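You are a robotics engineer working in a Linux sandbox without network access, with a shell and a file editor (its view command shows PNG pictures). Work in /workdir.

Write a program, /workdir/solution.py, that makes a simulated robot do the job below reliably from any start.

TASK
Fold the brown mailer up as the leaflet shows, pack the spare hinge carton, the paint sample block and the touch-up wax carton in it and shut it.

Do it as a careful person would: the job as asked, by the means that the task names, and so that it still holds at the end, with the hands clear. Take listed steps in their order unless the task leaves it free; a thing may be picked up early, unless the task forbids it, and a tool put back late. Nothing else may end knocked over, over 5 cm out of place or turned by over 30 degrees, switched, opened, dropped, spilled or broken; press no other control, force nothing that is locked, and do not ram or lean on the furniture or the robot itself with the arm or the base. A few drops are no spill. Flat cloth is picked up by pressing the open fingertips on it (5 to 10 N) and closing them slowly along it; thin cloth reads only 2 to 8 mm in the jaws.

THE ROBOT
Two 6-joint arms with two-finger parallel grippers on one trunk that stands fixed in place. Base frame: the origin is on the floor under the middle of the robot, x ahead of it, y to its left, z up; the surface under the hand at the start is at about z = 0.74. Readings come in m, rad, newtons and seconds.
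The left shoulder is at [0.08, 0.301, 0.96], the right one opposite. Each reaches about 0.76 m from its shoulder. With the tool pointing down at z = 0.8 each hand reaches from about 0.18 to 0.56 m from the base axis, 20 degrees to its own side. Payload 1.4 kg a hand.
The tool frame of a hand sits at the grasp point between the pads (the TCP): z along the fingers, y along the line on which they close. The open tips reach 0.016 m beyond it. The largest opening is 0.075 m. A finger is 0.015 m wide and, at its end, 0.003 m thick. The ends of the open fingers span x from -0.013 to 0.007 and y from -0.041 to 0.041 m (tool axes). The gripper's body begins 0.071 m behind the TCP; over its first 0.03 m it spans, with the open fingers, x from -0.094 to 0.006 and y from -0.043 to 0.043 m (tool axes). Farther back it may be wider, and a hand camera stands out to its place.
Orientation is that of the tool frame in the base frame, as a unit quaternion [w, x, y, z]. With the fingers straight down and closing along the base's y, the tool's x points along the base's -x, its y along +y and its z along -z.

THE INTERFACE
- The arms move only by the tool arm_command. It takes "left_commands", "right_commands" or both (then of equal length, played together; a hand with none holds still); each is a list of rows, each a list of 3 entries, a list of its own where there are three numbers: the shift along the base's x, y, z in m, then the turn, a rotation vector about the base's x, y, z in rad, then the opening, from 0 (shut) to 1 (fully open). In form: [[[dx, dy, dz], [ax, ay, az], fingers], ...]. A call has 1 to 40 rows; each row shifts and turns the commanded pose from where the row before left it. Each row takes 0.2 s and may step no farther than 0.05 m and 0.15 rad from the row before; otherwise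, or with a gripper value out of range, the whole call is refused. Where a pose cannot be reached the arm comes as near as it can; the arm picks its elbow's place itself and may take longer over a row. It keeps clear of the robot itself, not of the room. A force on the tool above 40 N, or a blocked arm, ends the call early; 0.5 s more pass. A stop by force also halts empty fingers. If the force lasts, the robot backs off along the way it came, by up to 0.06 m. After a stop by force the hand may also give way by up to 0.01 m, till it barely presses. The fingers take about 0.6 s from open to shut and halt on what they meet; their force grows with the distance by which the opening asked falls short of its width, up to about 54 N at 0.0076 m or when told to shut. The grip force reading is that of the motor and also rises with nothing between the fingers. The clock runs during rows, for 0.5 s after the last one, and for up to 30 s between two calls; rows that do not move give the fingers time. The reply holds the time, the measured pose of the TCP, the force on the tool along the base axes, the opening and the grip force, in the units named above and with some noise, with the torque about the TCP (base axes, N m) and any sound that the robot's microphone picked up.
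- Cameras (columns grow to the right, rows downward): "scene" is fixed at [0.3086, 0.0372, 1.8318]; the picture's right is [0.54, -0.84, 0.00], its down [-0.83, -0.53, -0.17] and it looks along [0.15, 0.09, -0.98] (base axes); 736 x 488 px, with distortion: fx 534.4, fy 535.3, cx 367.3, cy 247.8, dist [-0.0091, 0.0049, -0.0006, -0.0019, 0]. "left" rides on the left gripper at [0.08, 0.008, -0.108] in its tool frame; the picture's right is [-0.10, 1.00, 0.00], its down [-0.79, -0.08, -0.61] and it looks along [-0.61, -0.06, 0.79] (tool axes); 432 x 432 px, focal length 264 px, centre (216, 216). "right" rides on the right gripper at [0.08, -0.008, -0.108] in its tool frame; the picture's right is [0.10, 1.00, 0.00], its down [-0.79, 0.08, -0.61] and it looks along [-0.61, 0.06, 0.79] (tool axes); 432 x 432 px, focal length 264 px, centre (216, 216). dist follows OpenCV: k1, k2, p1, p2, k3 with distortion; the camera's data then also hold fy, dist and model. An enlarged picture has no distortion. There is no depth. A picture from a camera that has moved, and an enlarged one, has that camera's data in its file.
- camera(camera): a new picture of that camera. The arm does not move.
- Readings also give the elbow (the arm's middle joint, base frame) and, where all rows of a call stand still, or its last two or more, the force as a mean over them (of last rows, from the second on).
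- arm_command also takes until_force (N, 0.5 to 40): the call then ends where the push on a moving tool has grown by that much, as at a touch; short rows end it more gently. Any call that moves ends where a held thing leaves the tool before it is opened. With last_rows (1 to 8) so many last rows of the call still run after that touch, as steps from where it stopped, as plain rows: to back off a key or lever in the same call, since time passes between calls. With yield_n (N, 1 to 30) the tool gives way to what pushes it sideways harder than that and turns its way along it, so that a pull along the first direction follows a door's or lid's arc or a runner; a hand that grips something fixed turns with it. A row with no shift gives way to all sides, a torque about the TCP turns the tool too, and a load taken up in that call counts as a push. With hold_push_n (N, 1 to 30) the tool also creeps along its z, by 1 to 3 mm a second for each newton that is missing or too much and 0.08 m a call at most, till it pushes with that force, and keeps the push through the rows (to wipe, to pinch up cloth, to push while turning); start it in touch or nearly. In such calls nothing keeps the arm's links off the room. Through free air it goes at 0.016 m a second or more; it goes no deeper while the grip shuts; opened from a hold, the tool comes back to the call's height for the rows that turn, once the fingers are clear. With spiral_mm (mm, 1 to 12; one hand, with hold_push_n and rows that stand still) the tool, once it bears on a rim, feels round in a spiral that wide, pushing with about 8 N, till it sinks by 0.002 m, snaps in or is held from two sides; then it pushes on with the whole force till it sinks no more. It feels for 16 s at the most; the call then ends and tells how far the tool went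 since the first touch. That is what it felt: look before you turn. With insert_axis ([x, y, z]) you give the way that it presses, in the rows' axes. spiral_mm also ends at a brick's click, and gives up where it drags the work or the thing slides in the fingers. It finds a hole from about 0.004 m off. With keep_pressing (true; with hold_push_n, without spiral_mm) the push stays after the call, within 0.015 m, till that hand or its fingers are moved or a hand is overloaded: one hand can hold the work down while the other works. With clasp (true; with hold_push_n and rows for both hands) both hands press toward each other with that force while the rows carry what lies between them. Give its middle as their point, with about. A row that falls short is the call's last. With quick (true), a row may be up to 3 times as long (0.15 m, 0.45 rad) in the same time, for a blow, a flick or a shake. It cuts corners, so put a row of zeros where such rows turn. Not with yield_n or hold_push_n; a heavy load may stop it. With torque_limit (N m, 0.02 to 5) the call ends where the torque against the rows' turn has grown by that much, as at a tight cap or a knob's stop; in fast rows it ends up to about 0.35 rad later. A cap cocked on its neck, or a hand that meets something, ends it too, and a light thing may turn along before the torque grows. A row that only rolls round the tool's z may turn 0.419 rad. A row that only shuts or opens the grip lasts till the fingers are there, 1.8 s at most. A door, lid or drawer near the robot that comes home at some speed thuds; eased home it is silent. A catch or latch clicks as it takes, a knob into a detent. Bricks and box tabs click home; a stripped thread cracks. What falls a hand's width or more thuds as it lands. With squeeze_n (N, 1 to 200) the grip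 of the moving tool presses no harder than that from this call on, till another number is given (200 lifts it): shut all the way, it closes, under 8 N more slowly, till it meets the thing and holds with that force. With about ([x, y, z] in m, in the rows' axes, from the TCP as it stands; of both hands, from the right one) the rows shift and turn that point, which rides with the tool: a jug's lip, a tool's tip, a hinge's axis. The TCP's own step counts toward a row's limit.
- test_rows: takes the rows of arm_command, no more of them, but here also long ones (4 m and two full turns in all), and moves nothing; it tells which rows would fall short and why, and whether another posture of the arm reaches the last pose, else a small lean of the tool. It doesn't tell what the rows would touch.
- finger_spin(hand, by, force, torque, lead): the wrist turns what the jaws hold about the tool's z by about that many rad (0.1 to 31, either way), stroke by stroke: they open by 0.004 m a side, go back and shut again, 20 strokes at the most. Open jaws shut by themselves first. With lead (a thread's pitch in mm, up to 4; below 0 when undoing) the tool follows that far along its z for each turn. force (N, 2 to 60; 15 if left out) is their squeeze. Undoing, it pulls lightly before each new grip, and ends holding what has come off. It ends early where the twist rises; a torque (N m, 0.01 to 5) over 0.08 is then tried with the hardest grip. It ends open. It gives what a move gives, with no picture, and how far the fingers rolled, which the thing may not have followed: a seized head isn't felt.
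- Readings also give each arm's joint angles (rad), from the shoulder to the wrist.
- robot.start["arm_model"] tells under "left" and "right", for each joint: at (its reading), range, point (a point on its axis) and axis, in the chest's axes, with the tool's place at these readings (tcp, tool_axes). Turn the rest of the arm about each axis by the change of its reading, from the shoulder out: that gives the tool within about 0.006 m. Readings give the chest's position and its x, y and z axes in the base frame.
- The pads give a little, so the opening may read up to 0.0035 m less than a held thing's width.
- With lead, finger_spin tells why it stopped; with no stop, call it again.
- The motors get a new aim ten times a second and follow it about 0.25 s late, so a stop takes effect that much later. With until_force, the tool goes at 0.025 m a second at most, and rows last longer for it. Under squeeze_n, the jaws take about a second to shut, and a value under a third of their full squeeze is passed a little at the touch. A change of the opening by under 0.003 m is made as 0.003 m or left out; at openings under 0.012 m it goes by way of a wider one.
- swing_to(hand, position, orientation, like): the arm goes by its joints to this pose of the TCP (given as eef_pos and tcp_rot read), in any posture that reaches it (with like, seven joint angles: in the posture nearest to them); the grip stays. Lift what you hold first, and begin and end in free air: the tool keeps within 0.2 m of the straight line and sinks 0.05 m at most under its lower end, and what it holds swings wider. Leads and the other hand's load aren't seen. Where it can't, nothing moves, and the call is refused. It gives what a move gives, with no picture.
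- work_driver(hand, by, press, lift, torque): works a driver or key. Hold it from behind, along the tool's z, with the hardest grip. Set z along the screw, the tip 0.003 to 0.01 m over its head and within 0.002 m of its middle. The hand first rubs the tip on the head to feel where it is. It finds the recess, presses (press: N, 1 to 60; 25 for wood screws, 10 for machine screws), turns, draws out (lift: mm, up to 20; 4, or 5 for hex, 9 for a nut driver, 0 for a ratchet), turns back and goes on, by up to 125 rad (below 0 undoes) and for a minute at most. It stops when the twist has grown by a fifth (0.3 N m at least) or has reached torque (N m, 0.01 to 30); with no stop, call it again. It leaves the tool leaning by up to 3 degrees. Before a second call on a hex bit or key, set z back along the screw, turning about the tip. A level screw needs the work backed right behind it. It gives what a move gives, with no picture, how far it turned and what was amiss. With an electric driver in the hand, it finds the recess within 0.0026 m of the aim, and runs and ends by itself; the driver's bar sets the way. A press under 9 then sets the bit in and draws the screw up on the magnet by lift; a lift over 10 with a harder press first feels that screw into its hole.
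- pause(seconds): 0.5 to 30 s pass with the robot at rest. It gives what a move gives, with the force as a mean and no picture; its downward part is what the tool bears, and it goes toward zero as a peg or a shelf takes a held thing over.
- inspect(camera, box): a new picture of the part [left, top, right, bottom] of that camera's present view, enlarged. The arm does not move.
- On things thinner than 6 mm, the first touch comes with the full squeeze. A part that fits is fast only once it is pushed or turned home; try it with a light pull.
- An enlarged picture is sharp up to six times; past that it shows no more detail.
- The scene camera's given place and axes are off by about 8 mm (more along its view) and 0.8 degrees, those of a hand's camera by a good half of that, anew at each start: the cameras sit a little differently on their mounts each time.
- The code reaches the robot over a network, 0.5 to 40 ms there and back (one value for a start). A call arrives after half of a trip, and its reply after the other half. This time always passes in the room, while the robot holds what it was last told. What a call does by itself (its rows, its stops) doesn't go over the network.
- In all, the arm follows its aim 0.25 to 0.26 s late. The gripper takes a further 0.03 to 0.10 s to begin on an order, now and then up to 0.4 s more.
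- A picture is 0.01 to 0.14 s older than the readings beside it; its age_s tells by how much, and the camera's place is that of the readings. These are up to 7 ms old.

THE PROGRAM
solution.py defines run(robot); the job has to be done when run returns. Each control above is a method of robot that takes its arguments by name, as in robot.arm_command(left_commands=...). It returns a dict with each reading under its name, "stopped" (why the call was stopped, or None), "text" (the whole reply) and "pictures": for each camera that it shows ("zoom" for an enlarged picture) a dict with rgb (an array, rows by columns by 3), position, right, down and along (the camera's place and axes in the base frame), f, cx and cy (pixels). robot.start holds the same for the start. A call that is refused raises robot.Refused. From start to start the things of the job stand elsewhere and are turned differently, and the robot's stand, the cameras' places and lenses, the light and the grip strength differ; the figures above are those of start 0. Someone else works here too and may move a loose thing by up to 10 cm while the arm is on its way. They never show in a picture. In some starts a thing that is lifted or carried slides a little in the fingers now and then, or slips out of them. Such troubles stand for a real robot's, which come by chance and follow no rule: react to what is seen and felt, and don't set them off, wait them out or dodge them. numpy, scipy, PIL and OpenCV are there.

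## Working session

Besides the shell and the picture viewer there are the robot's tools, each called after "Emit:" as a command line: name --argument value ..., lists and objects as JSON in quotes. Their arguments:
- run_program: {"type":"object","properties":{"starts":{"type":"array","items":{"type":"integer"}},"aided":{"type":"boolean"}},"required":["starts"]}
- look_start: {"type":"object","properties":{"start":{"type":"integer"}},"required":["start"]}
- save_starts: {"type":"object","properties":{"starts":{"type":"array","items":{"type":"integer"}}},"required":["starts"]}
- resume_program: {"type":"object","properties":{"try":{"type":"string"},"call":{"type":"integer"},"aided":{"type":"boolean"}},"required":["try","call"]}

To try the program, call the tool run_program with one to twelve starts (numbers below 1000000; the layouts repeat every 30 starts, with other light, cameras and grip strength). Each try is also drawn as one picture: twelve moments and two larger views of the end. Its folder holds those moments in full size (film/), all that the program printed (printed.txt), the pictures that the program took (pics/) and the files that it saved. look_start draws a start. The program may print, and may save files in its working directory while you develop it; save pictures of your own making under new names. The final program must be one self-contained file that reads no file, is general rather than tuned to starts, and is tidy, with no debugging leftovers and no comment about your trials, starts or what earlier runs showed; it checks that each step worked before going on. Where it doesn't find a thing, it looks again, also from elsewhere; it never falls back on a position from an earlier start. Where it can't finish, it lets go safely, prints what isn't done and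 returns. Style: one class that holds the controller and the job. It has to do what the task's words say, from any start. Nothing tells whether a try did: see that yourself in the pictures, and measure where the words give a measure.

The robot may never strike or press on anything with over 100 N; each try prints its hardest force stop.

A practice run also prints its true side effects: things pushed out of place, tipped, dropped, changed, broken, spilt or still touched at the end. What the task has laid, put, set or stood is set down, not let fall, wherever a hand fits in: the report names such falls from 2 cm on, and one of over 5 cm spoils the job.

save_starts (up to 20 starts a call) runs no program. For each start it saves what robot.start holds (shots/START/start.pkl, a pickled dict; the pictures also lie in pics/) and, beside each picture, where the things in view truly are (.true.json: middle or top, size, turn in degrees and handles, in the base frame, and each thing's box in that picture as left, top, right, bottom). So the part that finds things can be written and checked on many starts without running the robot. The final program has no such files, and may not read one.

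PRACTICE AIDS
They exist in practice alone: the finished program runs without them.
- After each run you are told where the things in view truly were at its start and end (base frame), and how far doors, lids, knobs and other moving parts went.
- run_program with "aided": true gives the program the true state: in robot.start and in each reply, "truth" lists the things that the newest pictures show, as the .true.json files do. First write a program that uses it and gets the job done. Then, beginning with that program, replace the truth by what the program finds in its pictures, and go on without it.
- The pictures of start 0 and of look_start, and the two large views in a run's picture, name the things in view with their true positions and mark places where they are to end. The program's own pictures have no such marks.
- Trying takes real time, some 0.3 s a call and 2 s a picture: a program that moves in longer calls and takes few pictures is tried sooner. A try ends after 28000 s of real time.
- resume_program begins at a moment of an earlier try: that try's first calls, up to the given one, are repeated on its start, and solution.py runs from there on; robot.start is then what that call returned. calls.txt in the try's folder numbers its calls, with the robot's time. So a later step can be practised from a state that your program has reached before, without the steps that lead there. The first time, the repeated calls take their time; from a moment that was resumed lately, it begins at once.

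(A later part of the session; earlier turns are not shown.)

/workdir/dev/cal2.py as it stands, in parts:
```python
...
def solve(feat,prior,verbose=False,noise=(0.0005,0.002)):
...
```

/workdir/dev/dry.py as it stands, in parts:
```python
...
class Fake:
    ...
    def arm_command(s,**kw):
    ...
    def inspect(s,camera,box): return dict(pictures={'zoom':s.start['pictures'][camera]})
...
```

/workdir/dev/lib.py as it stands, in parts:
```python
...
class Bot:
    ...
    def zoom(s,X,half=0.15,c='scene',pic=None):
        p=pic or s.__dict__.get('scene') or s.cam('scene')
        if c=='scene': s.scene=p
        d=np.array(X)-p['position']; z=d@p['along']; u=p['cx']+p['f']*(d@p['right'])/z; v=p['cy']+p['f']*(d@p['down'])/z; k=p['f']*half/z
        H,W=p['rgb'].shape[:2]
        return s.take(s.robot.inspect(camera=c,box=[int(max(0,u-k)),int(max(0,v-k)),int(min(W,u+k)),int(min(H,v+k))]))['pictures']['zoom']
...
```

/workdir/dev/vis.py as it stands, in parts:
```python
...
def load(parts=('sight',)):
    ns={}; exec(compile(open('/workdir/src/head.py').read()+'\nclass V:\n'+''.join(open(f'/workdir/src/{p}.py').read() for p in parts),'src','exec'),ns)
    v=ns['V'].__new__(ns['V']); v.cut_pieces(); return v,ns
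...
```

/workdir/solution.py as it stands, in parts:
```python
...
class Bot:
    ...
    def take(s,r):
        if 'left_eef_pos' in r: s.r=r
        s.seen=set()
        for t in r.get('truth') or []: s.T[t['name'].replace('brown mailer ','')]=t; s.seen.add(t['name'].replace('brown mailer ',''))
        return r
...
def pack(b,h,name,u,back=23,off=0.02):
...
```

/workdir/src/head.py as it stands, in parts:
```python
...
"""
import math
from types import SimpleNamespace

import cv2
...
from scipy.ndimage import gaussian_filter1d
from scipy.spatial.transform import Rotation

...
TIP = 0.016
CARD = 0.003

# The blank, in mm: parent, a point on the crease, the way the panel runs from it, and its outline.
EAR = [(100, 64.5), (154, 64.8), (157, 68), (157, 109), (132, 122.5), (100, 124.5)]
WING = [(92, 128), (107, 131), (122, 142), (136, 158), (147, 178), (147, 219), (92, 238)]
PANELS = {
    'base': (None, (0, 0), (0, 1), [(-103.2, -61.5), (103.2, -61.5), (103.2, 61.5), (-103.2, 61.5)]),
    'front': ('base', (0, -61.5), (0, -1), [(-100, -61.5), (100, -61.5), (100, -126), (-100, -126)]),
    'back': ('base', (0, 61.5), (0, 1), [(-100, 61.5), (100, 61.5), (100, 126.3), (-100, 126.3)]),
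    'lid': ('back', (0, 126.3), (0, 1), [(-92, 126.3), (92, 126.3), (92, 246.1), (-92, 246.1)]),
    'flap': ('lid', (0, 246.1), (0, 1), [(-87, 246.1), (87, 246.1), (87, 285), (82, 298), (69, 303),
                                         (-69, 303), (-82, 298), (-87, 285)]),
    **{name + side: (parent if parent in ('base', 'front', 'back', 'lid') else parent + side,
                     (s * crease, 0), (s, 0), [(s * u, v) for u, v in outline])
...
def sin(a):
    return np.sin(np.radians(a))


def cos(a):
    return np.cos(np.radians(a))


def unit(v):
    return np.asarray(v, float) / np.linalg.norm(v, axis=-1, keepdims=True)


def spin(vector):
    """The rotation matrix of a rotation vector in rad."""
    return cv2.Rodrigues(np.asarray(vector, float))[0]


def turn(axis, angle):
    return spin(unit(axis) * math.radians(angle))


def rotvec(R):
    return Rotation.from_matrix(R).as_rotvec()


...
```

```bash
cd /workdir; python3 - <<'E'
import json,glob,numpy as np
from PIL import Image
ims=[Image.open(f'shots/{s}/pics/000_scene.png').convert('RGB').resize((552,366),Image.LANCZOS) for s in range(0,24,2)]
W=Image.new('RGB',(552*3,366*4))
for i,im in enumerate(ims): W.paste(im,(i%3*552,i//3*366))
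W.save('/tmp/a.png')
for s in range(30):
    T=json.load(open(f'shots/{s}/pics/000_scene.true.json'))['things']
    d={t['name']:t for t in T}
    o=[]
    for n,t in d.items():
        if 'now' in t: continue
        c=t.get('centre') or t.get('top')
        o.append(f"{n.split()[0][:5]} {c[0]:.2f},{c[1]:.2f},{c[2]:.3f}/{t.get('yaw',0):.0f}")
    print(s,' | '.join(o))
print([ (t['name'],t.get('size')) for t in T if 'now' not in t])
E
```

```text
0 brown 0.43,0.13,0.741/-92 | spare 0.59,0.29,0.750/22 | brown 0.43,0.13,0.743/-92 | paint 0.30,0.42,0.748/-84 | touch 0.30,-0.15,0.749/-122
1 brown 0.42,0.00,0.741/-174 | spare 0.49,0.23,0.750/79 | brown 0.42,0.00,0.743/-174 | paint 0.46,0.44,0.748/-178 | touch 0.46,-0.39,0.749/-147
2 brown 0.40,0.04,0.741/-126 | spare 0.52,0.37,0.750/-70 | brown 0.40,0.04,0.743/-126 | paint 0.33,0.37,0.748/69 | touch 0.35,-0.42,0.749/112
3 brown 0.43,-0.03,0.741/-24 | spare 0.58,0.37,0.750/3 | brown 0.43,-0.02,0.743/-24 | paint 0.34,0.32,0.748/-26 | touch 0.35,-0.26,0.749/-93
4 brown 0.49,0.06,0.741/-170 | spare 0.39,0.33,0.750/-156 | brown 0.49,0.05,0.743/-170 | paint 0.64,0.28,0.748/97 | touch 0.38,-0.29,0.749/-115
5 brown 0.48,0.06,0.741/-143 | spare 0.59,0.43,0.750/-115 | brown 0.48,0.06,0.743/-143 | paint 0.42,0.44,0.748/-76 | touch 0.39,-0.18,0.749/-56
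6 brown 0.36,0.18,0.741/-152 | spare 0.44,0.49,0.750/-149 | brown 0.36,0.17,0.743/-152 | paint 0.33,0.39,0.748/-4 | touch 0.52,-0.23,0.749/92
7 brown 0.41,-0.08,0.741/144 | spare 0.47,0.29,0.750/81 | brown 0.41,-0.08,0.743/144 | paint 0.30,0.29,0.748/91 | touch 0.41,-0.46,0.749/-51
8 brown 0.39,0.06,0.741/-68 | spare 0.56,0.41,0.750/-94 | brown 0.39,0.06,0.743/-68 | paint 0.32,0.42,0.748/-14 | touch 0.31,-0.41,0.749/121
9 brown 0.39,0.07,0.741/-84 | spare 0.52,0.49,0.750/-99 | brown 0.39,0.07,0.743/-84 | paint 0.47,0.35,0.748/-151 | touch 0.41,-0.25,0.749/-19
10 brown 0.47,-0.07,0.741/48 | spare 0.44,0.37,0.750/16 | brown 0.47,-0.07,0.743/48 | paint 0.33,0.29,0.748/-112 | touch 0.33,-0.43,0.749/69
11 brown 0.34,-0.18,0.741/-28 | spare 0.51,0.27,0.750/-149 | brown 0.34,-0.18,0.743/-28 | paint 0.32,0.19,0.748/-30 | touch 0.43,-0.40,0.749/-137
12 brown 0.41,-0.11,0.741/86 | spare 0.50,0.26,0.750/44 | brown 0.41,-0.11,0.743/86 | paint 0.34,0.34,0.748/-49 | touch 0.31,-0.42,0.749/60
13 brown 0.44,-0.04,0.741/119 | spare 0.34,0.25,0.750/-110 | brown 0.43,-0.04,0.743/119 | paint 0.39,0.45,0.748/128 | touch 0.45,-0.31,0.749/73
14 brown 0.48,0.06,0.741/41 | spare 0.25,0.33,0.750/-33 | brown 0.48,0.06,0.743/41 | paint 0.31,0.43,0.748/-17 | touch 0.42,-0.24,0.749/65
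15 brown 0.46,0.02,0.741/139 | spare 0.54,0.23,0.750/-120 | brown 0.46,0.02,0.743/139 | paint 0.35,0.29,0.748/95 | touch 0.34,-0.33,0.749/-18
16 brown 0.43,-0.07,0.741/0 | spare 0.41,0.50,0.750/-63 | brown 0.43,-0.07,0.743/0 | paint 0.25,0.53,0.748/-93 | touch 0.40,-0.30,0.749/15
17 brown 0.55,-0.00,0.741/72 | spare 0.45,0.40,0.750/-102 | brown 0.55,-0.00,0.743/72 | paint 0.58,0.30,0.748/-12 | touch 0.48,-0.34,0.749/101
18 brown 0.34,0.11,0.741/-106 | spare 0.39,0.39,0.750/146 | brown 0.35,0.11,0.743/-106 | paint 0.28,0.40,0.748/106 | touch 0.29,-0.23,0.749/66
19 brown 0.42,0.03,0.741/-180 | spare 0.28,0.45,0.750/-152 | brown 0.42,0.03,0.743/-180 | paint 0.46,0.25,0.748/114 | touch 0.32,-0.35,0.749/-107
20 brown 0.46,-0.07,0.741/-176 | spare 0.43,0.26,0.750/-89 | brown 0.46,-0.07,0.743/-176 | paint 0.48,0.44,0.748/-30 | touch 0.36,-0.44,0.749/-158
21 brown 0.49,-0.21,0.741/14 | spare 0.51,0.26,0.750/-16 | brown 0.49,-0.21,0.743/14 | paint 0.62,0.17,0.748/157 | touch 0.49,-0.41,0.749/15
22 brown 0.38,-0.10,0.741/-137 | spare 0.49,0.20,0.750/-37 | brown 0.39,-0.10,0.743/-137 | paint 0.33,0.18,0.748/-84 | touch 0.40,-0.48,0.749/-120
23 brown 0.46,0.01,0.741/-130 | spare 0.68,0.29,0.750/179 | brown 0.46,0.01,0.743/-130 | paint 0.42,0.40,0.748/-123 | touch 0.38,-0.34,0.749/119
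24 brown 0.39,-0.14,0.741/-168 | spare 0.48,0.12,0.750/-101 | brown 0.39,-0.14,0.743/-168 | paint 0.23,0.18,0.748/-112 | touch 0.26,-0.50,0.749/-165
25 brown 0.40,0.06,0.741/-87 | spare 0.61,0.53,0.750/166 | brown 0.41,0.06,0.743/-87 | paint 0.51,0.34,0.748/-29 | touch 0.37,-0.30,0.749/36
26 brown 0.42,0.04,0.741/160 | spare 0.32,0.39,0.750/172 | brown 0.42,0.04,0.743/160 | paint 0.38,0.26,0.748/124 | touch 0.33,-0.33,0.749/47
27 brown 0.44,0.01,0.741/87 | spare 0.67,0.31,0.750/-165 | brown 0.43,0.01,0.743/87 | paint 0.40,0.37,0.748/-21 | touch 0.48,-0.43,0.749/111
28 brown 0.45,0.10,0.741/-41 | spare 0.62,0.40,0.750/168 | brown 0.45,0.11,0.743/-41 | paint 0.40,0.42,0.748/107 | touch 0.48,-0.27,0.749/-20
29 brown 0.49,0.05,0.741/147 | spare 0.38,0.37,0.750/-176 | brown 0.49,0.04,0.743/147 | paint 0.38,0.50,0.748/-75 | touch 0.48,-0.27,0.749/42
[('brown mailer', [0.206, 0.123, 0.003]), ('spare hinge carton', [0.085, 0.048, 0.02]), ('brown mailer inside', [0.162, 0.096]), ('paint sample block', [0.08, 0.05, 0.016]), ('touch-up wax carton', [0.08, 0.03, 0.018])]
```

View /tmp/a.png

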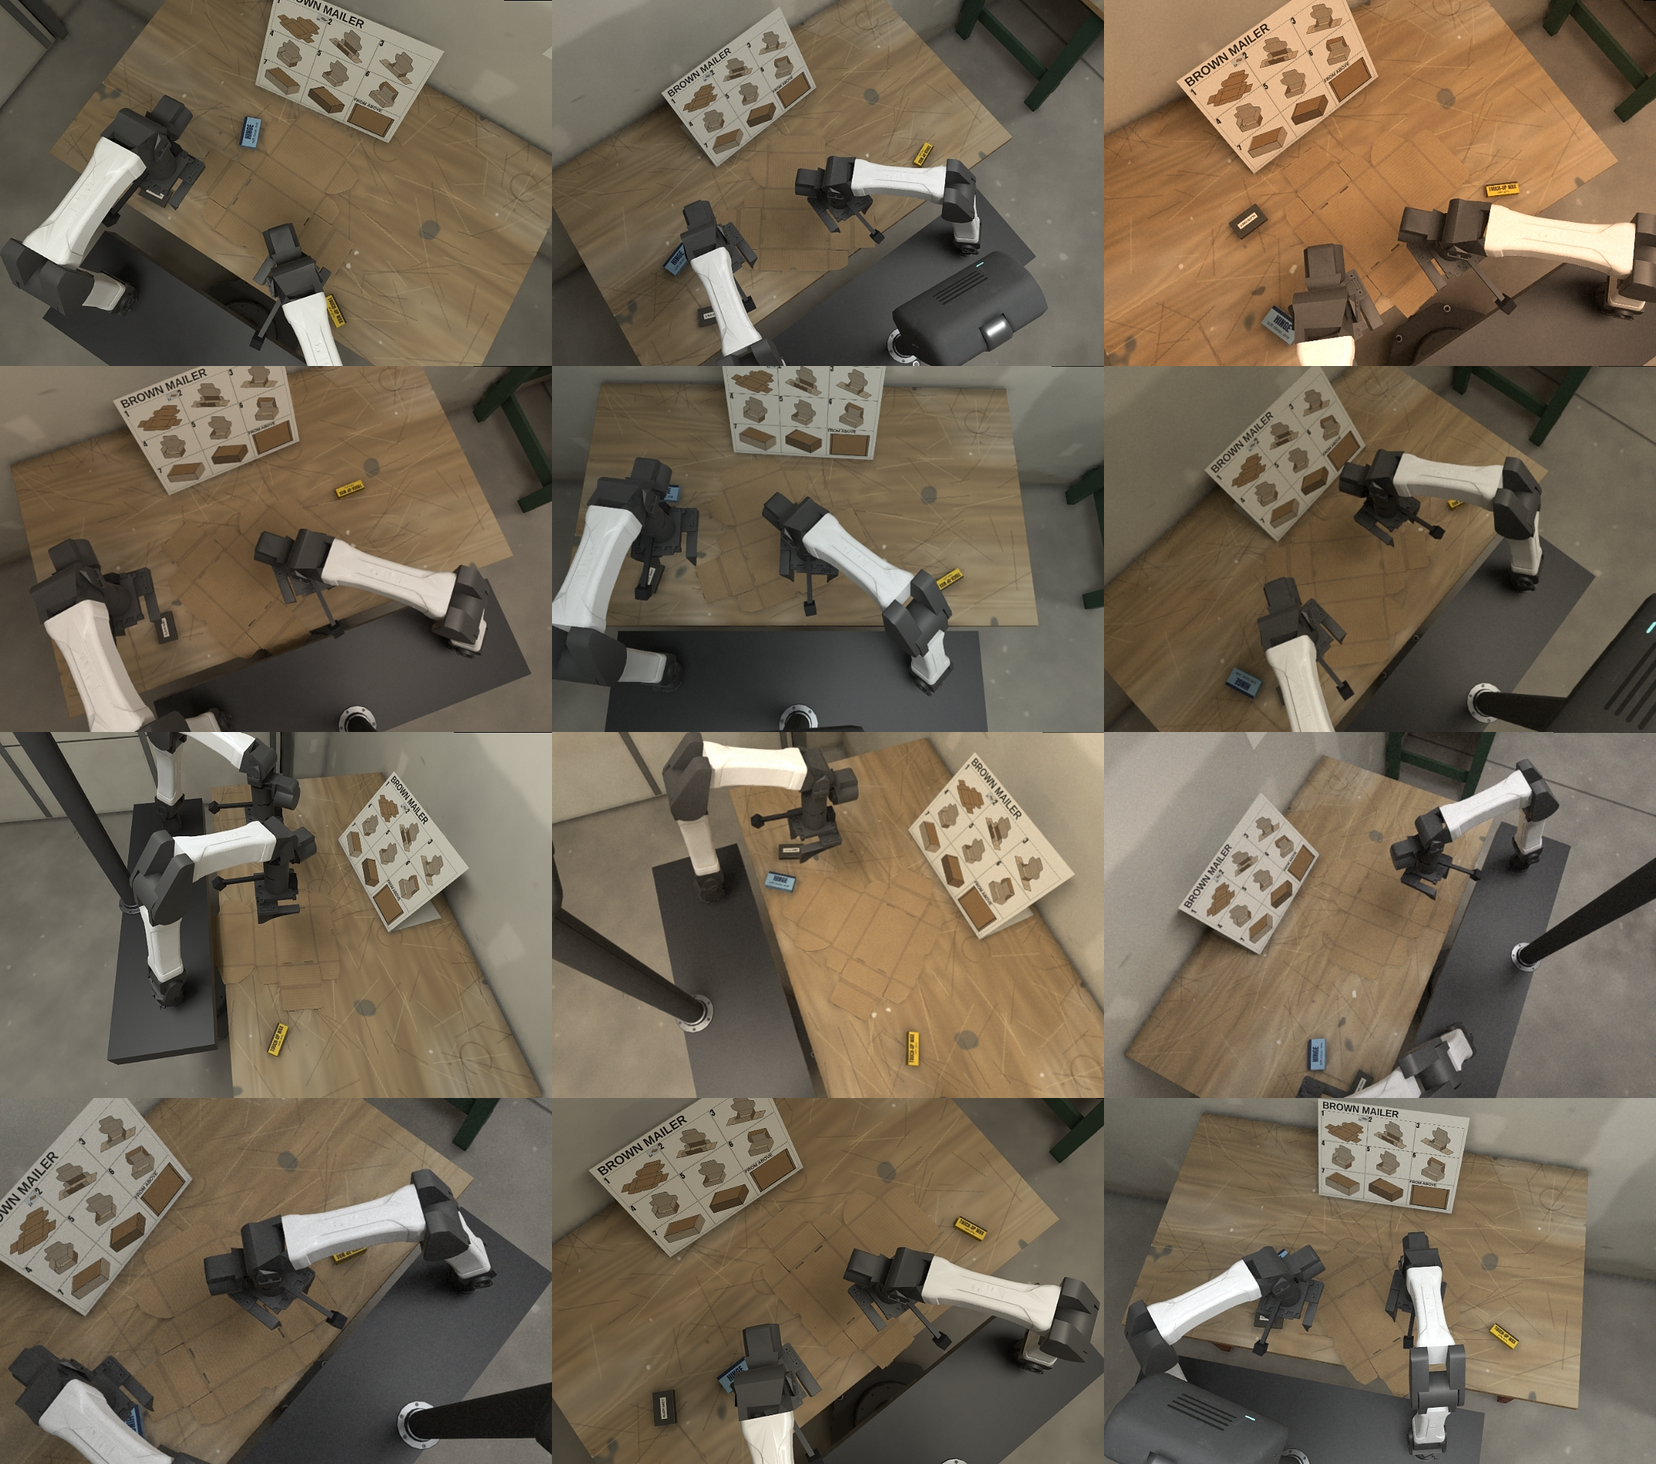

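```bash
cd /workdir; python3 - <<'E'
import json,glob,pickle,numpy as np,cv2
from PIL import Image,ImageDraw
ims=[]
for s in range(30):
    p=pickle.load(open(f'shots/{s}/start.pkl','rb'))['pictures']['scene']
    ys,xs=np.meshgrid(np.arange(0.85,-0.85,-0.005),np.arange(1.05,0.05,-0.005))
    P=np.stack([xs,ys,0*xs+0.74],-1)-p['position']; z=P@p['along']
    u=p['cx']+p['f']*(P@p['right'])/z; v=p['cy']+p['f']*(P@p['down'])/z
    im=Image.fromarray(cv2.remap(np.asarray(p['rgb']),u.astype('f4'),v.astype('f4'),1)); d=ImageDraw.Draw(im)
    for y in(-0.6,0,0.6): d.line([(0.85-y)/0.005,0,(0.85-y)/0.005,200],fill=(0,255,0))
    for x in(0.2,0.72): d.line([0,(1.05-x)/0.005,340,(1.05-x)/0.005],fill=(0,255,255))
    d.text((2,2),f"{s} {np.round(p['position'],2)}",fill=(255,255,0))
    ims.append(im)
W=Image.new('RGB',(340*5,200*6))
for i,im in enumerate(ims): W.paste(im,(i%5*340,i//5*200))
W.save('/tmp/a.png'); print([k for k in p if k!='rgb'])
r=pickle.load(open(f'shots/{s}/start.pkl','rb')); print(list(r)); print(r['arm_model']['left'])
E
```

```text
['position', 'right', 'down', 'along', 'f', 'cx', 'cy', 'fy', 'dist', 'model', 'age_s']
['stopped', 'text', 'time', 'left_eef_pos', 'left_tcp_rot', 'left_wrist_force', 'left_wrist_torque', 'left_gripper_width', 'left_grasp_force', 'left_joint angles', 'left_elbow', 'right_eef_pos', 'right_tcp_rot', 'right_wrist_force', 'right_wrist_torque', 'right_gripper_width', 'right_grasp_force', 'right_joint angles', 'right_elbow', 'chest position', 'chest axes', 'pictures', 'arm_model']
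{'at': [0.09669, -0.00192, 0.0, 1.94377, 1.19625, 1.58005, 0.0939], 'range': [[-2.58309, 3.01942], [-1.53589, 2.05949], [0.0, 0.0], [0.03491, 3.05433], [-1.53589, 1.53589], [0.03491, 3.10669], [-2.05949, 2.05949]], 'point': [[0.06, 0.3, -0.0409], [0.0799, 0.298, 0.0], [0.0799, 0.298, 0.0], [0.0794, 0.2981, 0.264], [0.3283, 0.274, 0.2311], [0.3679, 0.2701, 0.1572], [0.3287, 0.2743, 0.1218]], 'axis': [[0.0, 0.0, -1.0], [0.0965, 0.9953, 0.0], [0.0, 0.0, 0.0], [0.0965, 0.9953, 0.0], [0.0965, 0.9953, 0.0], [0.9953, -0.0965, 0.0035], [-0.0044, -0.0089, 1.0]], 'slides': [False, False, False, False, False, False, False], 'tcp': [0.2853, 0.2756, -0.0094], 'tool_axes': [[-1.0, 0.0028, -0.0043], [0.0027, 1.0, 0.0089], [0.0044, 0.0089, -1.0]]}
```

View /tmp/a.png

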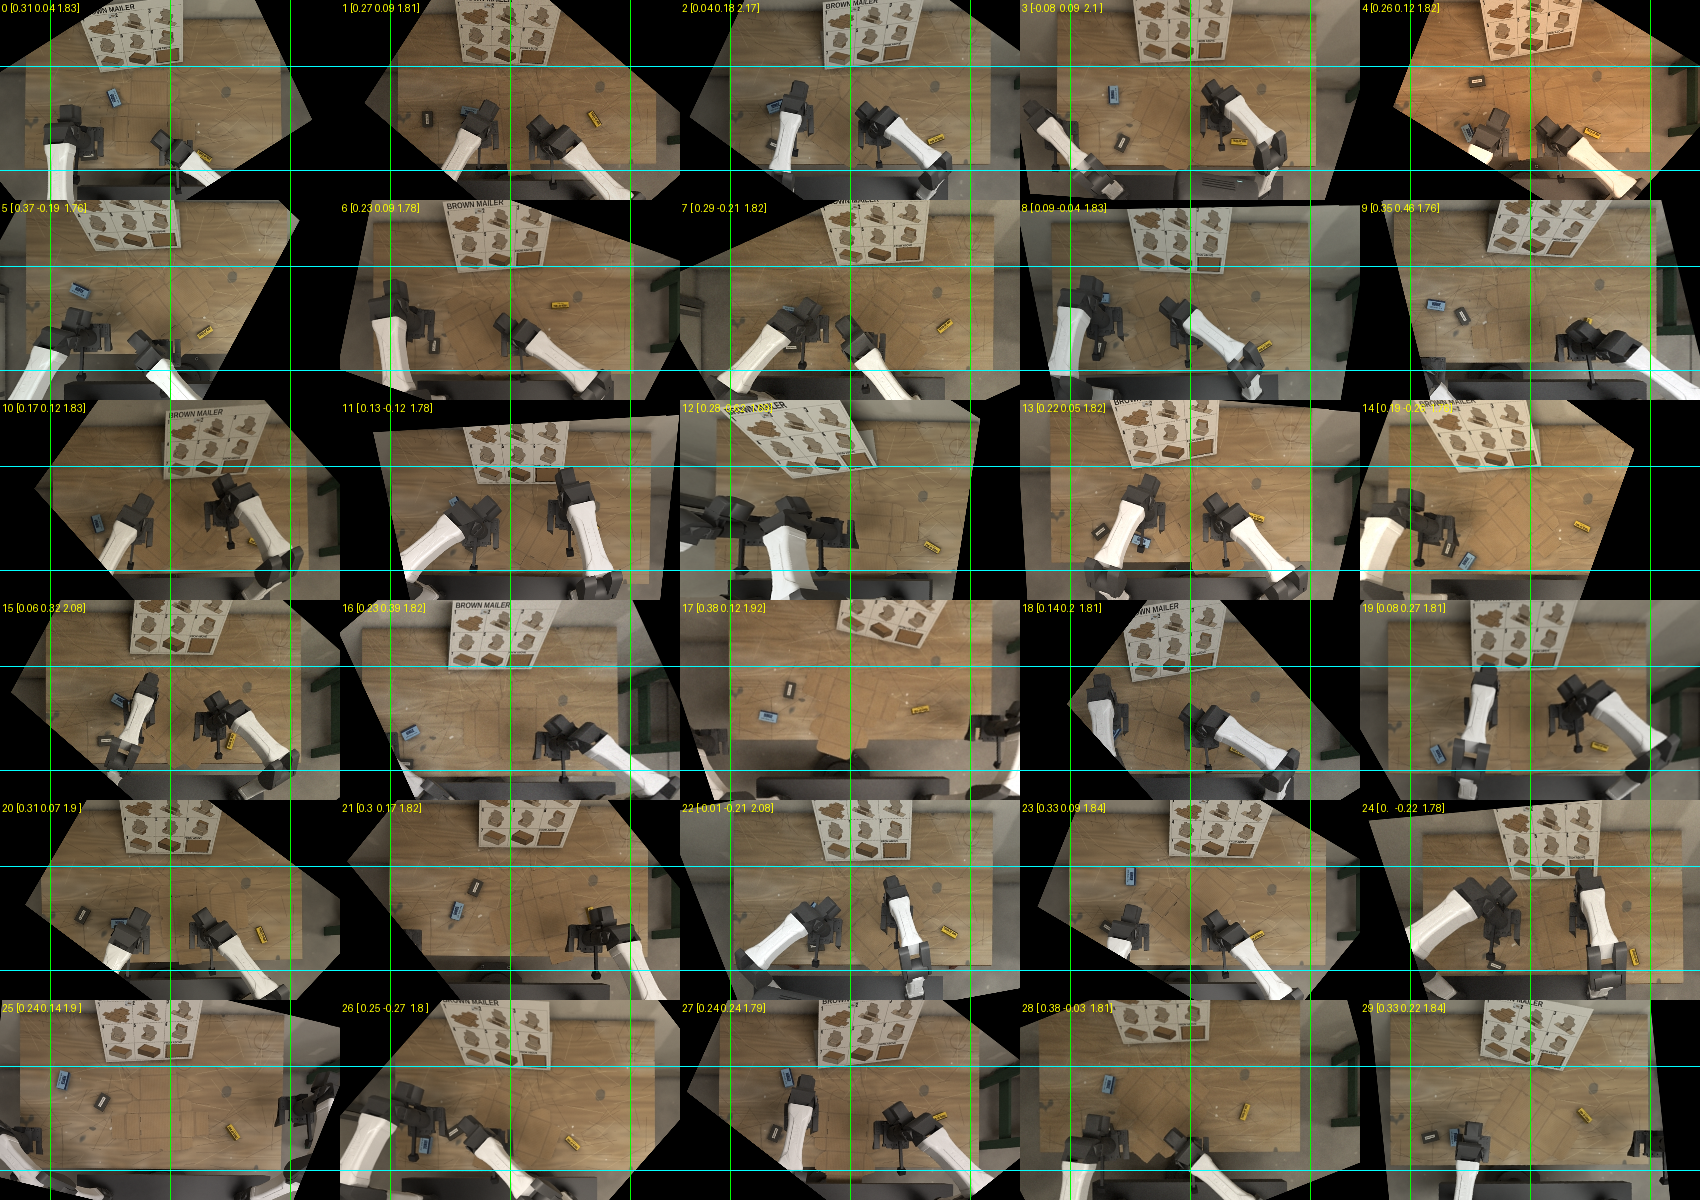

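```bash
cd /workdir
python3 - <<'E'
import glob,json
from PIL import Image
for r in('114_start3','114_start7','114_start16','034*','111*'):
    fs=sorted(glob.glob(f'runs/{r}/pics/*zoom.png'))[:2]
    for f in fs:
        j=json.load(open(f[:-4]+'.json')); print(f,Image.open(f).size,{k:j[k] for k in j if k in('f','cx','cy','focal','centre','box')} or list(j))
E
cat dev/cal1.py; ls runs | tail -8; ls runs/114_start3; head -c 600 runs/114_start3/calls.txt
```

```text
runs/114_start3/pics/005_zoom.png (736, 486) {'f': 984.5, 'cx': 342.8, 'cy': 179.7}
runs/114_start3/pics/164_zoom.png (736, 486) {'f': 984.5, 'cx': 342.8, 'cy': 179.7}
runs/114_start7/pics/006_zoom.png (736, 486) {'f': 733.7, 'cx': 398.2, 'cy': 231.1}
runs/114_start7/pics/164_zoom.png (736, 486) {'f': 733.7, 'cx': 398.2, 'cy': 231.1}
runs/114_start16/pics/006_zoom.png (736, 486) {'f': 793.6, 'cx': 368.8, 'cy': 287.0}
runs/114_start16/pics/164_zoom.png (736, 486) {'f': 793.6, 'cx': 368.8, 'cy': 287.0}
runs/111_start16/pics/493_zoom.png (736, 486) {'f': 1099.7, 'cx': 358.4, 'cy': 284.3}
from vis import *
v,ns=load(); out={}; ims=[]
for st in(3,7,16):
    m,log=pickle.load(open(f'/workdir/runs/114_start{st}/log.pkl','rb')); res=[]
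    box=true_box(log[-1]['T'],ns['NAMES'])
    for i,e in enumerate(log):
        if e['cam']=='scene': continue
        view=v.prepare(e['pic']); e0,a0=view.eye.copy(),view.axes.copy(); t=time.time()
        if e['cam']=='zoom': E=np.diag([0.012]*3+[0.016]*3)
        else:
            h=e['cam']; tcp=np.array(e['r'][h+'_eef_pos']); R=ns['Rotation'].from_quat(np.roll(e['r'][h+'_tcp_rot'],-1)).as_matrix()
            E=np.zeros((6,7)); E[:3,:3]=0.007*np.eye(3); piv=tcp+R@[-0.044,0,-0.06]
            for j,(a,sg) in enumerate(zip([*np.eye(3),R[:,2]],[0.025]*3+[0.06])): E[:,3+j]=sg*np.r_[np.cross(a,e0-piv),a]
        f=v.fit(view,box,np.zeros((len(box),E.shape[1])),E); t=time.time()-t
        if f is None: print(st,i,'none'); continue
        res.append((i,view.eye,view.axes,f.score,len(f.gain),(f.gain>0.4).sum(),f.stiffness,E,f.lines.piece,f.miss,f.gain))
        txt='%d %d %s sc%.0f %d/%d'%(st,i,e['cam'],f.score,(f.gain>0.4).sum(),len(f.gain))
        if st==3 and i<16: print(txt,'%.2fs'%t,1000*(view.eye-e0),np.degrees(ns['rotvec'](view.axes@a0.T)))
        if st==3 and e['cam']!='zoom': ims.append(draw(view,f,1,txt))
    out[st]=res; print(st,[int(r[3]) for r in res])
pickle.dump(out,open('/tmp/cal.pkl','wb')); sheet(ims[:12],4)
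112_start3
112_start7
113_start16
113_start3
113_start7
114_start16
114_start3
114_start7
calls.txt
film
film.png
log.pkl
pics
printed.txt
snaps.pkl
solution.py
1 2.6 s arm_command
2 4.9 s arm_command
3 5.0 s camera
4 5.0 s camera
5 5.1 s inspect
6 9.7 s arm_command
7 10.7 s arm_command
8 10.7 s camera
9 11.9 s arm_command
10 12.8 s arm_command
11 12.9 s camera
12 14.7 s arm_command
13 15.7 s arm_command
14 15.7 s camera
15 18.2 s arm_command
16 19.1 s arm_command
17 19.2 s camera
18 23.4 s arm_command
19 24.4 s arm_command
20 24.4 s camera
21 26.7 s arm_command
22 27.6 s arm_command
23 27.7 s camera
24 30.1 s arm_command
25 31.0 s arm_command
26 31.0 s camera
27 32.6 s arm_command
28 33.6 s arm_command
29 33.6 s camera
30 35.4 s arm_command
31 36.4 s
```

```bash
cd /workdir; python3 - <<'E'
import pickle,numpy as np
np.set_printoptions(precision=2,suppress=True,linewidth=200)
for s in range(0,30):
    r=pickle.load(open(f'shots/{s}/start.pkl','rb'))
    if s%3==0 or abs(r['left_eef_pos'][1])>0.5 or abs(r['right_eef_pos'][1])>0.5: print(s,*[f"{np.array(r[h+'_eef_pos'])} {np.array(r[h+'_joint angles'])[[0,1,3,4,5,6]]}" for h in('left','right')])
print(r['arm_model']['right']['range'],r['arm_model']['right']['axis'],r['chest position'])
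E
grep -h -o "STOP.*\|NOTE.*" runs/*/printed.txt | cut -c1-330 | sed 's/[0-9.]\+/N/g' | sort | uniq -c | sort -rn | head
```

```text
0 [0.3  0.32 1.01] [-0.07  0.06  1.64  1.44  1.58 -0.08] [ 0.27 -0.    0.95] [0.86 0.47 1.36 1.31 1.57 0.85]
3 [0.24 0.49 1.  ] [-0.7   0.07  1.69  1.37  1.58 -0.69] [ 0.32 -0.1   0.95] [0.59 0.35 1.52 1.26 1.56 0.58]
6 [0.32 0.36 1.02] [-0.18  0.16  1.5   1.48  1.58 -0.2 ] [0.27 0.01 0.95] [0.88 0.5  1.3  1.33 1.56 0.86]
9 [0.2  0.51 1.02] [-0.85  0.05  1.61  1.48  1.58 -0.84] [ 0.27 -0.01  0.95] [0.84 0.42 1.42 1.29 1.56 0.83]
12 [0.31 0.11 0.95] [0.56 0.3  1.59 1.25 1.56 0.55] [ 0.31 -0.13  0.95] [0.52 0.24 1.66 1.23 1.56 0.52]
15 [0.36 0.16 0.95] [0.38 0.38 1.49 1.28 1.56 0.37] [ 0.31 -0.12  0.95] [0.54 0.27 1.63 1.24 1.56 0.53]
16 [0.27 0.58 0.95] [-0.82  0.4   1.46  1.28  1.57 -0.81] [ 0.27 -0.05  0.95] [0.78 0.3  1.59 1.25 1.56 0.76]
17 [0.3  0.55 0.95] [-0.72  0.41  1.44  1.28  1.58 -0.71] [ 0.35 -0.49  0.95] [-0.52  0.41  1.44  1.28  1.58 -0.51]
18 [0.34 0.35 0.95] [-0.15  0.21  1.71  1.22  1.58 -0.17] [0.27 0.02 0.95] [0.89 0.53 1.26 1.35 1.56 0.88]
21 [0.29 0.42 0.98] [-0.41  0.11  1.69  1.35  1.58 -0.4 ] [ 0.31 -0.24  0.95] [0.2  0.13 1.81 1.21 1.56 0.2 ]
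24 [0.27 0.04 0.98] [0.79 0.33 1.42 1.38 1.56 0.78] [ 0.3  -0.25  0.95] [0.15 0.07 1.87 1.2  1.56 0.15]
25 [0.26 0.59 0.95] [-0.87  0.4   1.46  1.28  1.58 -0.86] [ 0.38 -0.45  0.95] [-0.38  0.45  1.38  1.3   1.58 -0.37]
27 [0.38 0.24 0.95] [0.17 0.36 1.51 1.27 1.57 0.17] [ 0.32 -0.09  0.95] [0.6  0.37 1.5  1.27 1.56 0.59]
[[-2.58309, 3.01942], [-1.53589, 2.05949], [0.0, 0.0], [0.03491, 3.05433], [-1.53589, 1.53589], [0.03491, 3.10669], [-2.05949, 2.05949]] [[0.0, 0.0, 1.0], [0.3391, 0.9408, 0.0], [0.0, 0.0, 0.0], [0.3391, 0.9408, 0.0], [0.3391, 0.9408, 0.0], [-0.9406, 0.339, 0.0185], [-0.0201, -0.0012, -0.9998]] [0.0001, 0.0001, 0.9601]
     45 STOP None
     34 NOTE {'right hand out of reach, approached as far as the arm can': 'row N (row N: the arm would meet the other arm; short by N m and N rad)'}
     10 NOTE {'right hand out of reach, approached as far as the arm can': "row N (row N: the arm would meet the robot's body; short by N m and N rad)"}
      7 STOP stopped in row N (right hand): the force on the tool passed its limit at N N (the readings are from after the stop); the commanded pose is now the measured one
      6 NOTE {'stops so far': 'N, the hardest at N N', 'stopped in row N (right hand)': 'the force on the tool passed its limit at N N (the readings are from after the stop); the commanded pose is now the measured one'}
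      4 NOTE {'the right forearm leant on something, up to N N': ''}
      2 STOP stopped in row N (right hand): the held thing left the tool; the commanded pose is now the measured one
      2 NOTE {'stopped in row N (right hand)': 'the held thing left the tool; the commanded pose is now the measured one'}
      2 NOTE {'heard': 'click, click'}
      1 STOP stopped in row N (right hand): the arm was blocked; the commanded pose is now the measured one
```

```bash
cd /workdir; python3 - <<'E'
s=open('src/head.py').read()
s=s.replace('import math\n','import math\nimport re\n')
s=s.replace('from scipy.spatial.transform','from scipy.optimize import least_squares, minimize\nfrom scipy.spatial.transform')
s=s.replace('''CARD = 0.003
''','''CARD = 0.003
OPEN = 0.075

# Per moving joint: its stiffness in N m / rad, and the lag in rad that friction and weight cause.
JOINTS = [0, 1, 3, 4, 5, 6]
STIFFNESS = np.array([80, 80, 80, 10, 10, 10.0])
FRICTION = np.array([0.005, 0.021, 0.016, 0.012, 0.011, 0.011])
SAG = np.array([0, -0.004, -0.008, 0, 0, 0])

# Length, width and height of the things to pack.
HINGE, PAINT, WAX = 'spare hinge carton', 'paint sample block', 'touch-up wax carton'
GOODS = {HINGE: (0.085, 0.048, 0.020), PAINT: (0.080, 0.050, 0.016), WAX: (0.080, 0.030, 0.018)}
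''')
s+='''

def wrap(a, period=360):
    return (a + period / 2) % period - period / 2


def heading(a):
    return np.array([cos(a), sin(a), 0])


def outward(h):
    """The level direction from the robot's middle to the side of hand h."""
    return Y if h == 'left' else -Y


def other(h):
    return 'right' if h == 'left' else 'left'


def polar(d, angle):
    """The radial and tangential directions of a panel that lay along d and is raised by angle."""
    return cos(angle) * d + sin(angle) * Z, cos(angle) * Z - sin(angle) * d


def lean(d, angle, x):
    """The axes of a hand that points down, with its wrist leaning toward d and its camera on the side x."""
    z = -cos(angle) * Z - sin(angle) * unit(d)
    x = unit(x - z * (z @ x))
    return np.stack([x, np.cross(z, x), z], 1)


def near_side(d):
    """The level direction square to d on the robot's side."""
    x = np.cross(Z, d)
    return x if x[0] < 0 else -x


def stance(d, angle, back=0, twist=0):
    """A hand that closes along d, leans toward d, is then tipped back toward the robot and rolled about its fingers."""
    x = near_side(d)
    return turn(np.cross(Z, x), back) @ lean(d, angle, x) @ turn(Z, twist)


def slant(d, angle):
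    """A hand that leans toward d; when low, it is rolled to keep its body off the table."""
    x = near_side(d)
    return turn(np.cross(d, x), np.clip(angle - 55, 0, 20)) @ lean(d, angle, x)


def corner(R, d):
    """The point of the shut fingertips that leads along d, from their middle."""
    points = np.array([R @ [x, y, 0] for x in (-0.007, 0.006) for y in (-0.003, 0.003)])
    weights = np.exp(points @ d / 0.001)
    return weights @ points / weights.sum()


def to(p=None, R=None, width=None, force=(0, 0, 0), rows=None):
    """A waypoint of the fingertips: place, axes, opening (None keeps each), the push in N and the rows to take."""
    return SimpleNamespace(p=p, R=R, width=width, force=np.array(force, float), rows=rows)
'''
open('src/head.py','w').write(s)
E
cat > src/motion.py <<'E'
    # ---- Moving the arms ----

    def build_arm(self, h):
        """The model of one arm. Its joints truly stand at their readings plus offset, which calibrate finds."""
        model, chest = self.reading['arm_model'][h], np.array(self.reading['chest position'])
        arm = SimpleNamespace(
            at=np.array(model['at'])[JOINTS], limits=np.array(model['range'])[JOINTS].T, offset=np.zeros(6),
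            points=np.array(model['point'])[JOINTS] + chest, axes=unit(np.array(model['axis'])[JOINTS]),
            R=Rotation.from_matrix(np.array(model['tool_axes']).T).as_matrix(), slip=np.zeros(6))
        arm.tip = np.array(model['tcp']) + chest + TIP * arm.R[:, 2]
        return arm

    def joints(self, h):
        return np.array(self.reading[h + '_joint angles'])[JOINTS]

    def width(self, h):
        return self.reading[h + '_gripper_width']

    def forward(self, h, q, offset=None):
        """Fingertips, tool axes, and a point on each joint's axis with that axis, for the joint readings q."""
        arm = self.arms[h]
        R, t, points, axes = np.eye(3), np.zeros(3), [], []
        for point, axis, angle in zip(arm.points, arm.axes, q + (arm.offset if offset is None else offset) - arm.at):
            points.append(R @ point + t)
            axes.append(R @ axis)
            Q = spin(axes[-1] * angle)
            R, t = Q @ R, Q @ (t - points[-1]) + points[-1]
        return R @ arm.tip + t, R @ arm.R, np.array(points), np.array(axes)

    def inverse(self, h, p, R, q):
        """The joint readings nearest to q that give this pose, and by how much they miss it."""
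        for _ in range(60):
            tip, Q, points, axes = self.forward(h, q)
            error = np.r_[p - tip, 0.2 * cv2.Rodrigues(R @ Q.T)[0].ravel()]
            if np.linalg.norm(error) < 1e-4:
                break
            J = np.r_[np.cross(axes, tip - points).T, 0.2 * axes.T]
            step = np.linalg.solve(J.T @ J + 1e-4 * np.eye(6), J.T @ error)
            q = np.clip(q + step * min(1, 0.4 / np.abs(step).max()), *self.arms[h].limits)
        return q, np.linalg.norm(error)

    def posture(self, h, p, R, margin=0.0):
        """Joint readings that give this pose with that much room to their limits, or None."""
        arm = self.arms[h]
        for roll in (arm.q[5], 1.5, -1.5):
            q, miss = self.inverse(h, p, R, np.r_[arm.q[:5], roll])
            if miss < 0.002 and min(*(q - arm.limits[0]), *(arm.limits[1] - q)) >= margin:
                return q
        return None

    @staticmethod
    def clear_of_trunk(p, R):
        camera = p + R @ [0.088, 0, -0.136]
        return p[0] > 0.23 and (camera[0] > 0.2 or camera[2] > 0.905)

    def tip(self, h):
        return self.forward(h, self.joints(h))[0]

    def take_pose(self, h):
        """Goes on from where the arm is."""
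        arm = self.arms[h]
        arm.q = self.joints(h)
        arm.goal = to(*self.forward(h, arm.q)[:2], self.width(h))
        arm.sent = (np.array(self.reading[h + '_eef_pos']),
                    Rotation.from_quat(np.roll(self.reading[h + '_tcp_rot'], -1)).as_matrix())

    def aim(self, h, p, R, force, behind):
        """The TCP pose to command so that the soft joints bring the fingertips to this pose and push with force."""
        arm = self.arms[h]
        q, miss = self.inverse(h, p, R, arm.q)
        if miss > 0.004:
            raise RuntimeError(f'the {h} hand cannot reach {np.round(p, 2)}')
        arm.slip, arm.q = np.clip(arm.slip + (q - arm.q) / 0.002, -1, 1), q
        _, _, points, axes = self.forward(h, q)
        q = q + FRICTION * arm.slip + SAG + np.cross(axes, p - behind * R[:, 2] - points) @ force / STIFFNESS
        p, R = self.forward(h, np.clip(q, arm.limits[0] + 0.003, arm.limits[1] - 0.003), 0)[:2]
        return p - TIP * R[:, 2], R

    def move(self, paths, speed=0.025, rate=0.1, wait=0, behind=0, **options):
        """Moves the hands together through their waypoints, at speed m and rate rad a row, then waits so many rows.

        The push acts at the fingertips, or that far behind them."""
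        paths = {h: path if isinstance(path, list) else [path] for h, path in paths.items()}
        goals, steps = {h: self.arms[h].goal for h in paths}, []
        for i in range(max(map(len, paths.values()))):
            legs, count = {}, 1
            for h, path in paths.items():
                a, b = goals[h], path[i] if i < len(path) else to(force=goals[h].force)
                goals[h] = to(a.p if b.p is None else np.array(b.p), a.R if b.R is None else b.R,
                              a.width if b.width is None else b.width, b.force)
                legs[h] = a, goals[h], rotvec(goals[h].R @ a.R.T)
                count = max(count, b.rows or math.ceil(max(np.linalg.norm(goals[h].p - a.p) / speed,
                                                           np.linalg.norm(legs[h][2]) / rate) - 1e-6))
            steps += [{h: to(a.p + k * (b.p - a.p), spin(k * r) @ a.R, b.width, a.force + k * (b.force - a.force))
                       for h, (a, b, r) in legs.items()} for k in np.arange(1, count + 1) / count]
        planned = {h: (self.arms[h].q, self.arms[h].slip) for h in paths}
        try:
            steps = [{h: (*self.aim(h, w.p, w.R, w.force, behind), w.width) for h, w in step.items()} for step in steps]
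        except RuntimeError:
            for h in paths:
                self.arms[h].q, self.arms[h].slip = planned[h]
            raise
        for h in paths:
            self.arms[h].goal = goals[h]
        self.send(steps + steps[-1:] * wait, options)

    def send(self, steps, options):
        """Plays a list of commanded poses. Raises if the robot stops short of them."""
        while steps:
            rows, reached = {h: [] for h in steps[0]}, []
            for i, step in enumerate(steps):
                legs = {h: (p - self.arms[h].sent[0], rotvec(R @ self.arms[h].sent[1].T)) for h, (p, R, _) in step.items()}
                count = math.ceil(max(max(np.linalg.norm(d) / 0.049, np.linalg.norm(r) / 0.149, 0.5) for d, r in legs.values()))
                if len(reached) + count > 40:
                    break
                reached += [i] * count
                for h, leg in legs.items():
                    shift, roll = np.round(np.array(leg) / count, 4)
                    rows[h] += [[shift.tolist(), roll.tolist(), float(np.clip(step[h][2] / OPEN, 0, 1))]] * count
                    p, R = self.arms[h].sent
                    self.arms[h].sent = p + count * shift, spin(count * roll) @ R
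            self.reading = self.robot.arm_command(**{h + '_commands': r for h, r in rows.items()}, **options)
            self.clicks += self.reading.get('heard', '').count('click')
            stop = self.reading['stopped'] or next((v for k, v in self.reading.items() if 'out of reach' in k), None)
            if not stop:
                steps = steps[reached[-1] + 1:]
                continue
            plans = {h: (self.arms[h].q, self.arms[h].goal) for h in rows}
            for h in rows:
                self.take_pose(h)
            if 'held thing' not in stop:
                raise RuntimeError(stop)
            for h in rows:
                self.arms[h].q, self.arms[h].goal = plans[h]
            steps = steps[reached[min(int(re.search(r'row (\d+)', stop)[1]), len(reached)) - 1]:]

    def track(self, h, path, load=None, limit=6, gain=0.6, level=False, speed=0.01, **options):
        """Follows a path one waypoint at a time and adds the load, up to limit N, that makes up for the lag."""
        load, count = np.zeros(3) if load is None else load, 2 if level else 3
        for w in path:
            force = w.force + load
            force[:2] *= min(1, limit / max(np.linalg.norm(force[:2]), 1e-6))
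            force[2] = w.force[2] + np.clip(load[2], -4, 5)
            self.move({h: to(w.p, w.R, w.width, force, w.rows)}, speed, **options)
            tip, _, points, axes = self.forward(h, self.joints(h))
            lag, J = (self.arms[h].goal.p - tip)[:count], np.cross(axes, tip - points).T[:count]
            if np.linalg.norm(lag) > 0.02:
                raise RuntimeError(f'the {h} hand is blocked')
            load = force - w.force + gain * np.pad(np.linalg.solve(J / STIFFNESS @ J.T, lag), (0, 3 - count))
        return load

    def joint_path(self, h, q, width=None):
        start = self.arms[h].q
        count = int(np.abs(q - start).max() / 0.3) + 1
        return [to(*self.forward(h, start + k * (q - start))[:2], width) for k in np.arange(1, count + 1) / count]

    def swing(self, h, p, R, width=None):
        """Goes to a pose through free air, turning each joint steadily."""
        q = self.posture(h, p, R)
        if q is None:
            raise RuntimeError(f'the {h} hand cannot reach {np.round(p, 2)}')
        self.move({h: self.joint_path(h, q, width)}, 0.04, 0.14)

    def shift(self, h, *steps, speed=0.025):
        """Takes the push off a hand and moves it by these steps."""
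        self.move({h: [to(rows=2)] + [to(p) for p in self.arms[h].goal.p + np.cumsum(steps, 0)]}, speed)

    def pause(self, seconds):
        self.reading = self.robot.pause(seconds=seconds)
E
cat > dev/t0.py <<'E'
def run(robot):
    import numpy as np
    def show(r): print({k:v for k,v in r.items() if k.startswith(('right_eef','right_tcp','stop')) or ' hand ' in k}); print([l for l in r['text'].splitlines() if 'command' in l])
    z=[[0,0,0],[0,0,0],1]
    show(robot.arm_command(right_commands=[[[0.0,-0.04,0],[0,0,0],1]]*5+[z]*3))
    show(robot.arm_command(right_commands=[[[0.0,0.0,0.04],[0,0,0],1]]*12))
    show(robot.arm_command(right_commands=[z]*3))
    show(robot.arm_command(right_commands=[[[0.0,0.0,-0.04],[0,0,0],1]]*2+[z]*3))
    show(robot.swing_to(hand='right',position=[0.35,-0.25,0.9],orientation=[0,0,1,0]))
    show(robot.arm_command(right_commands=[z]*3))
    show(robot.arm_command(right_commands=[[[0.0,0.04,0.0],[0,0,0],1]]*14))
    show(robot.arm_command(right_commands=[z]*3))
    show(robot.arm_command(right_commands=[[[0.0,-0.04,0.0],[0,0,0],1]]*2+[z]*3))
    for b in([0,0,432,432],[0,0,432,286],[100,100,316,316]):
        p=robot.inspect(camera='right',box=b)['pictures']['zoom']; print(p['rgb'].shape,p['f'],p['cx'],p['cy'],p['along'])
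    p=robot.camera(camera='right')['pictures']['right']; print(p['f'],p['along'])
    for b in([0,0,736,488],[200,100,500,400],[500,100,836,600]):
        try:
            p=robot.inspect(camera='scene',box=b)['pictures']['zoom']; print(p['rgb'].shape,p['f'],p['cx'],p['cy'])
        except robot.Refused as e: print('ref',e)
E
cp dev/t0.py solution.py
```

```text
(no output)
```

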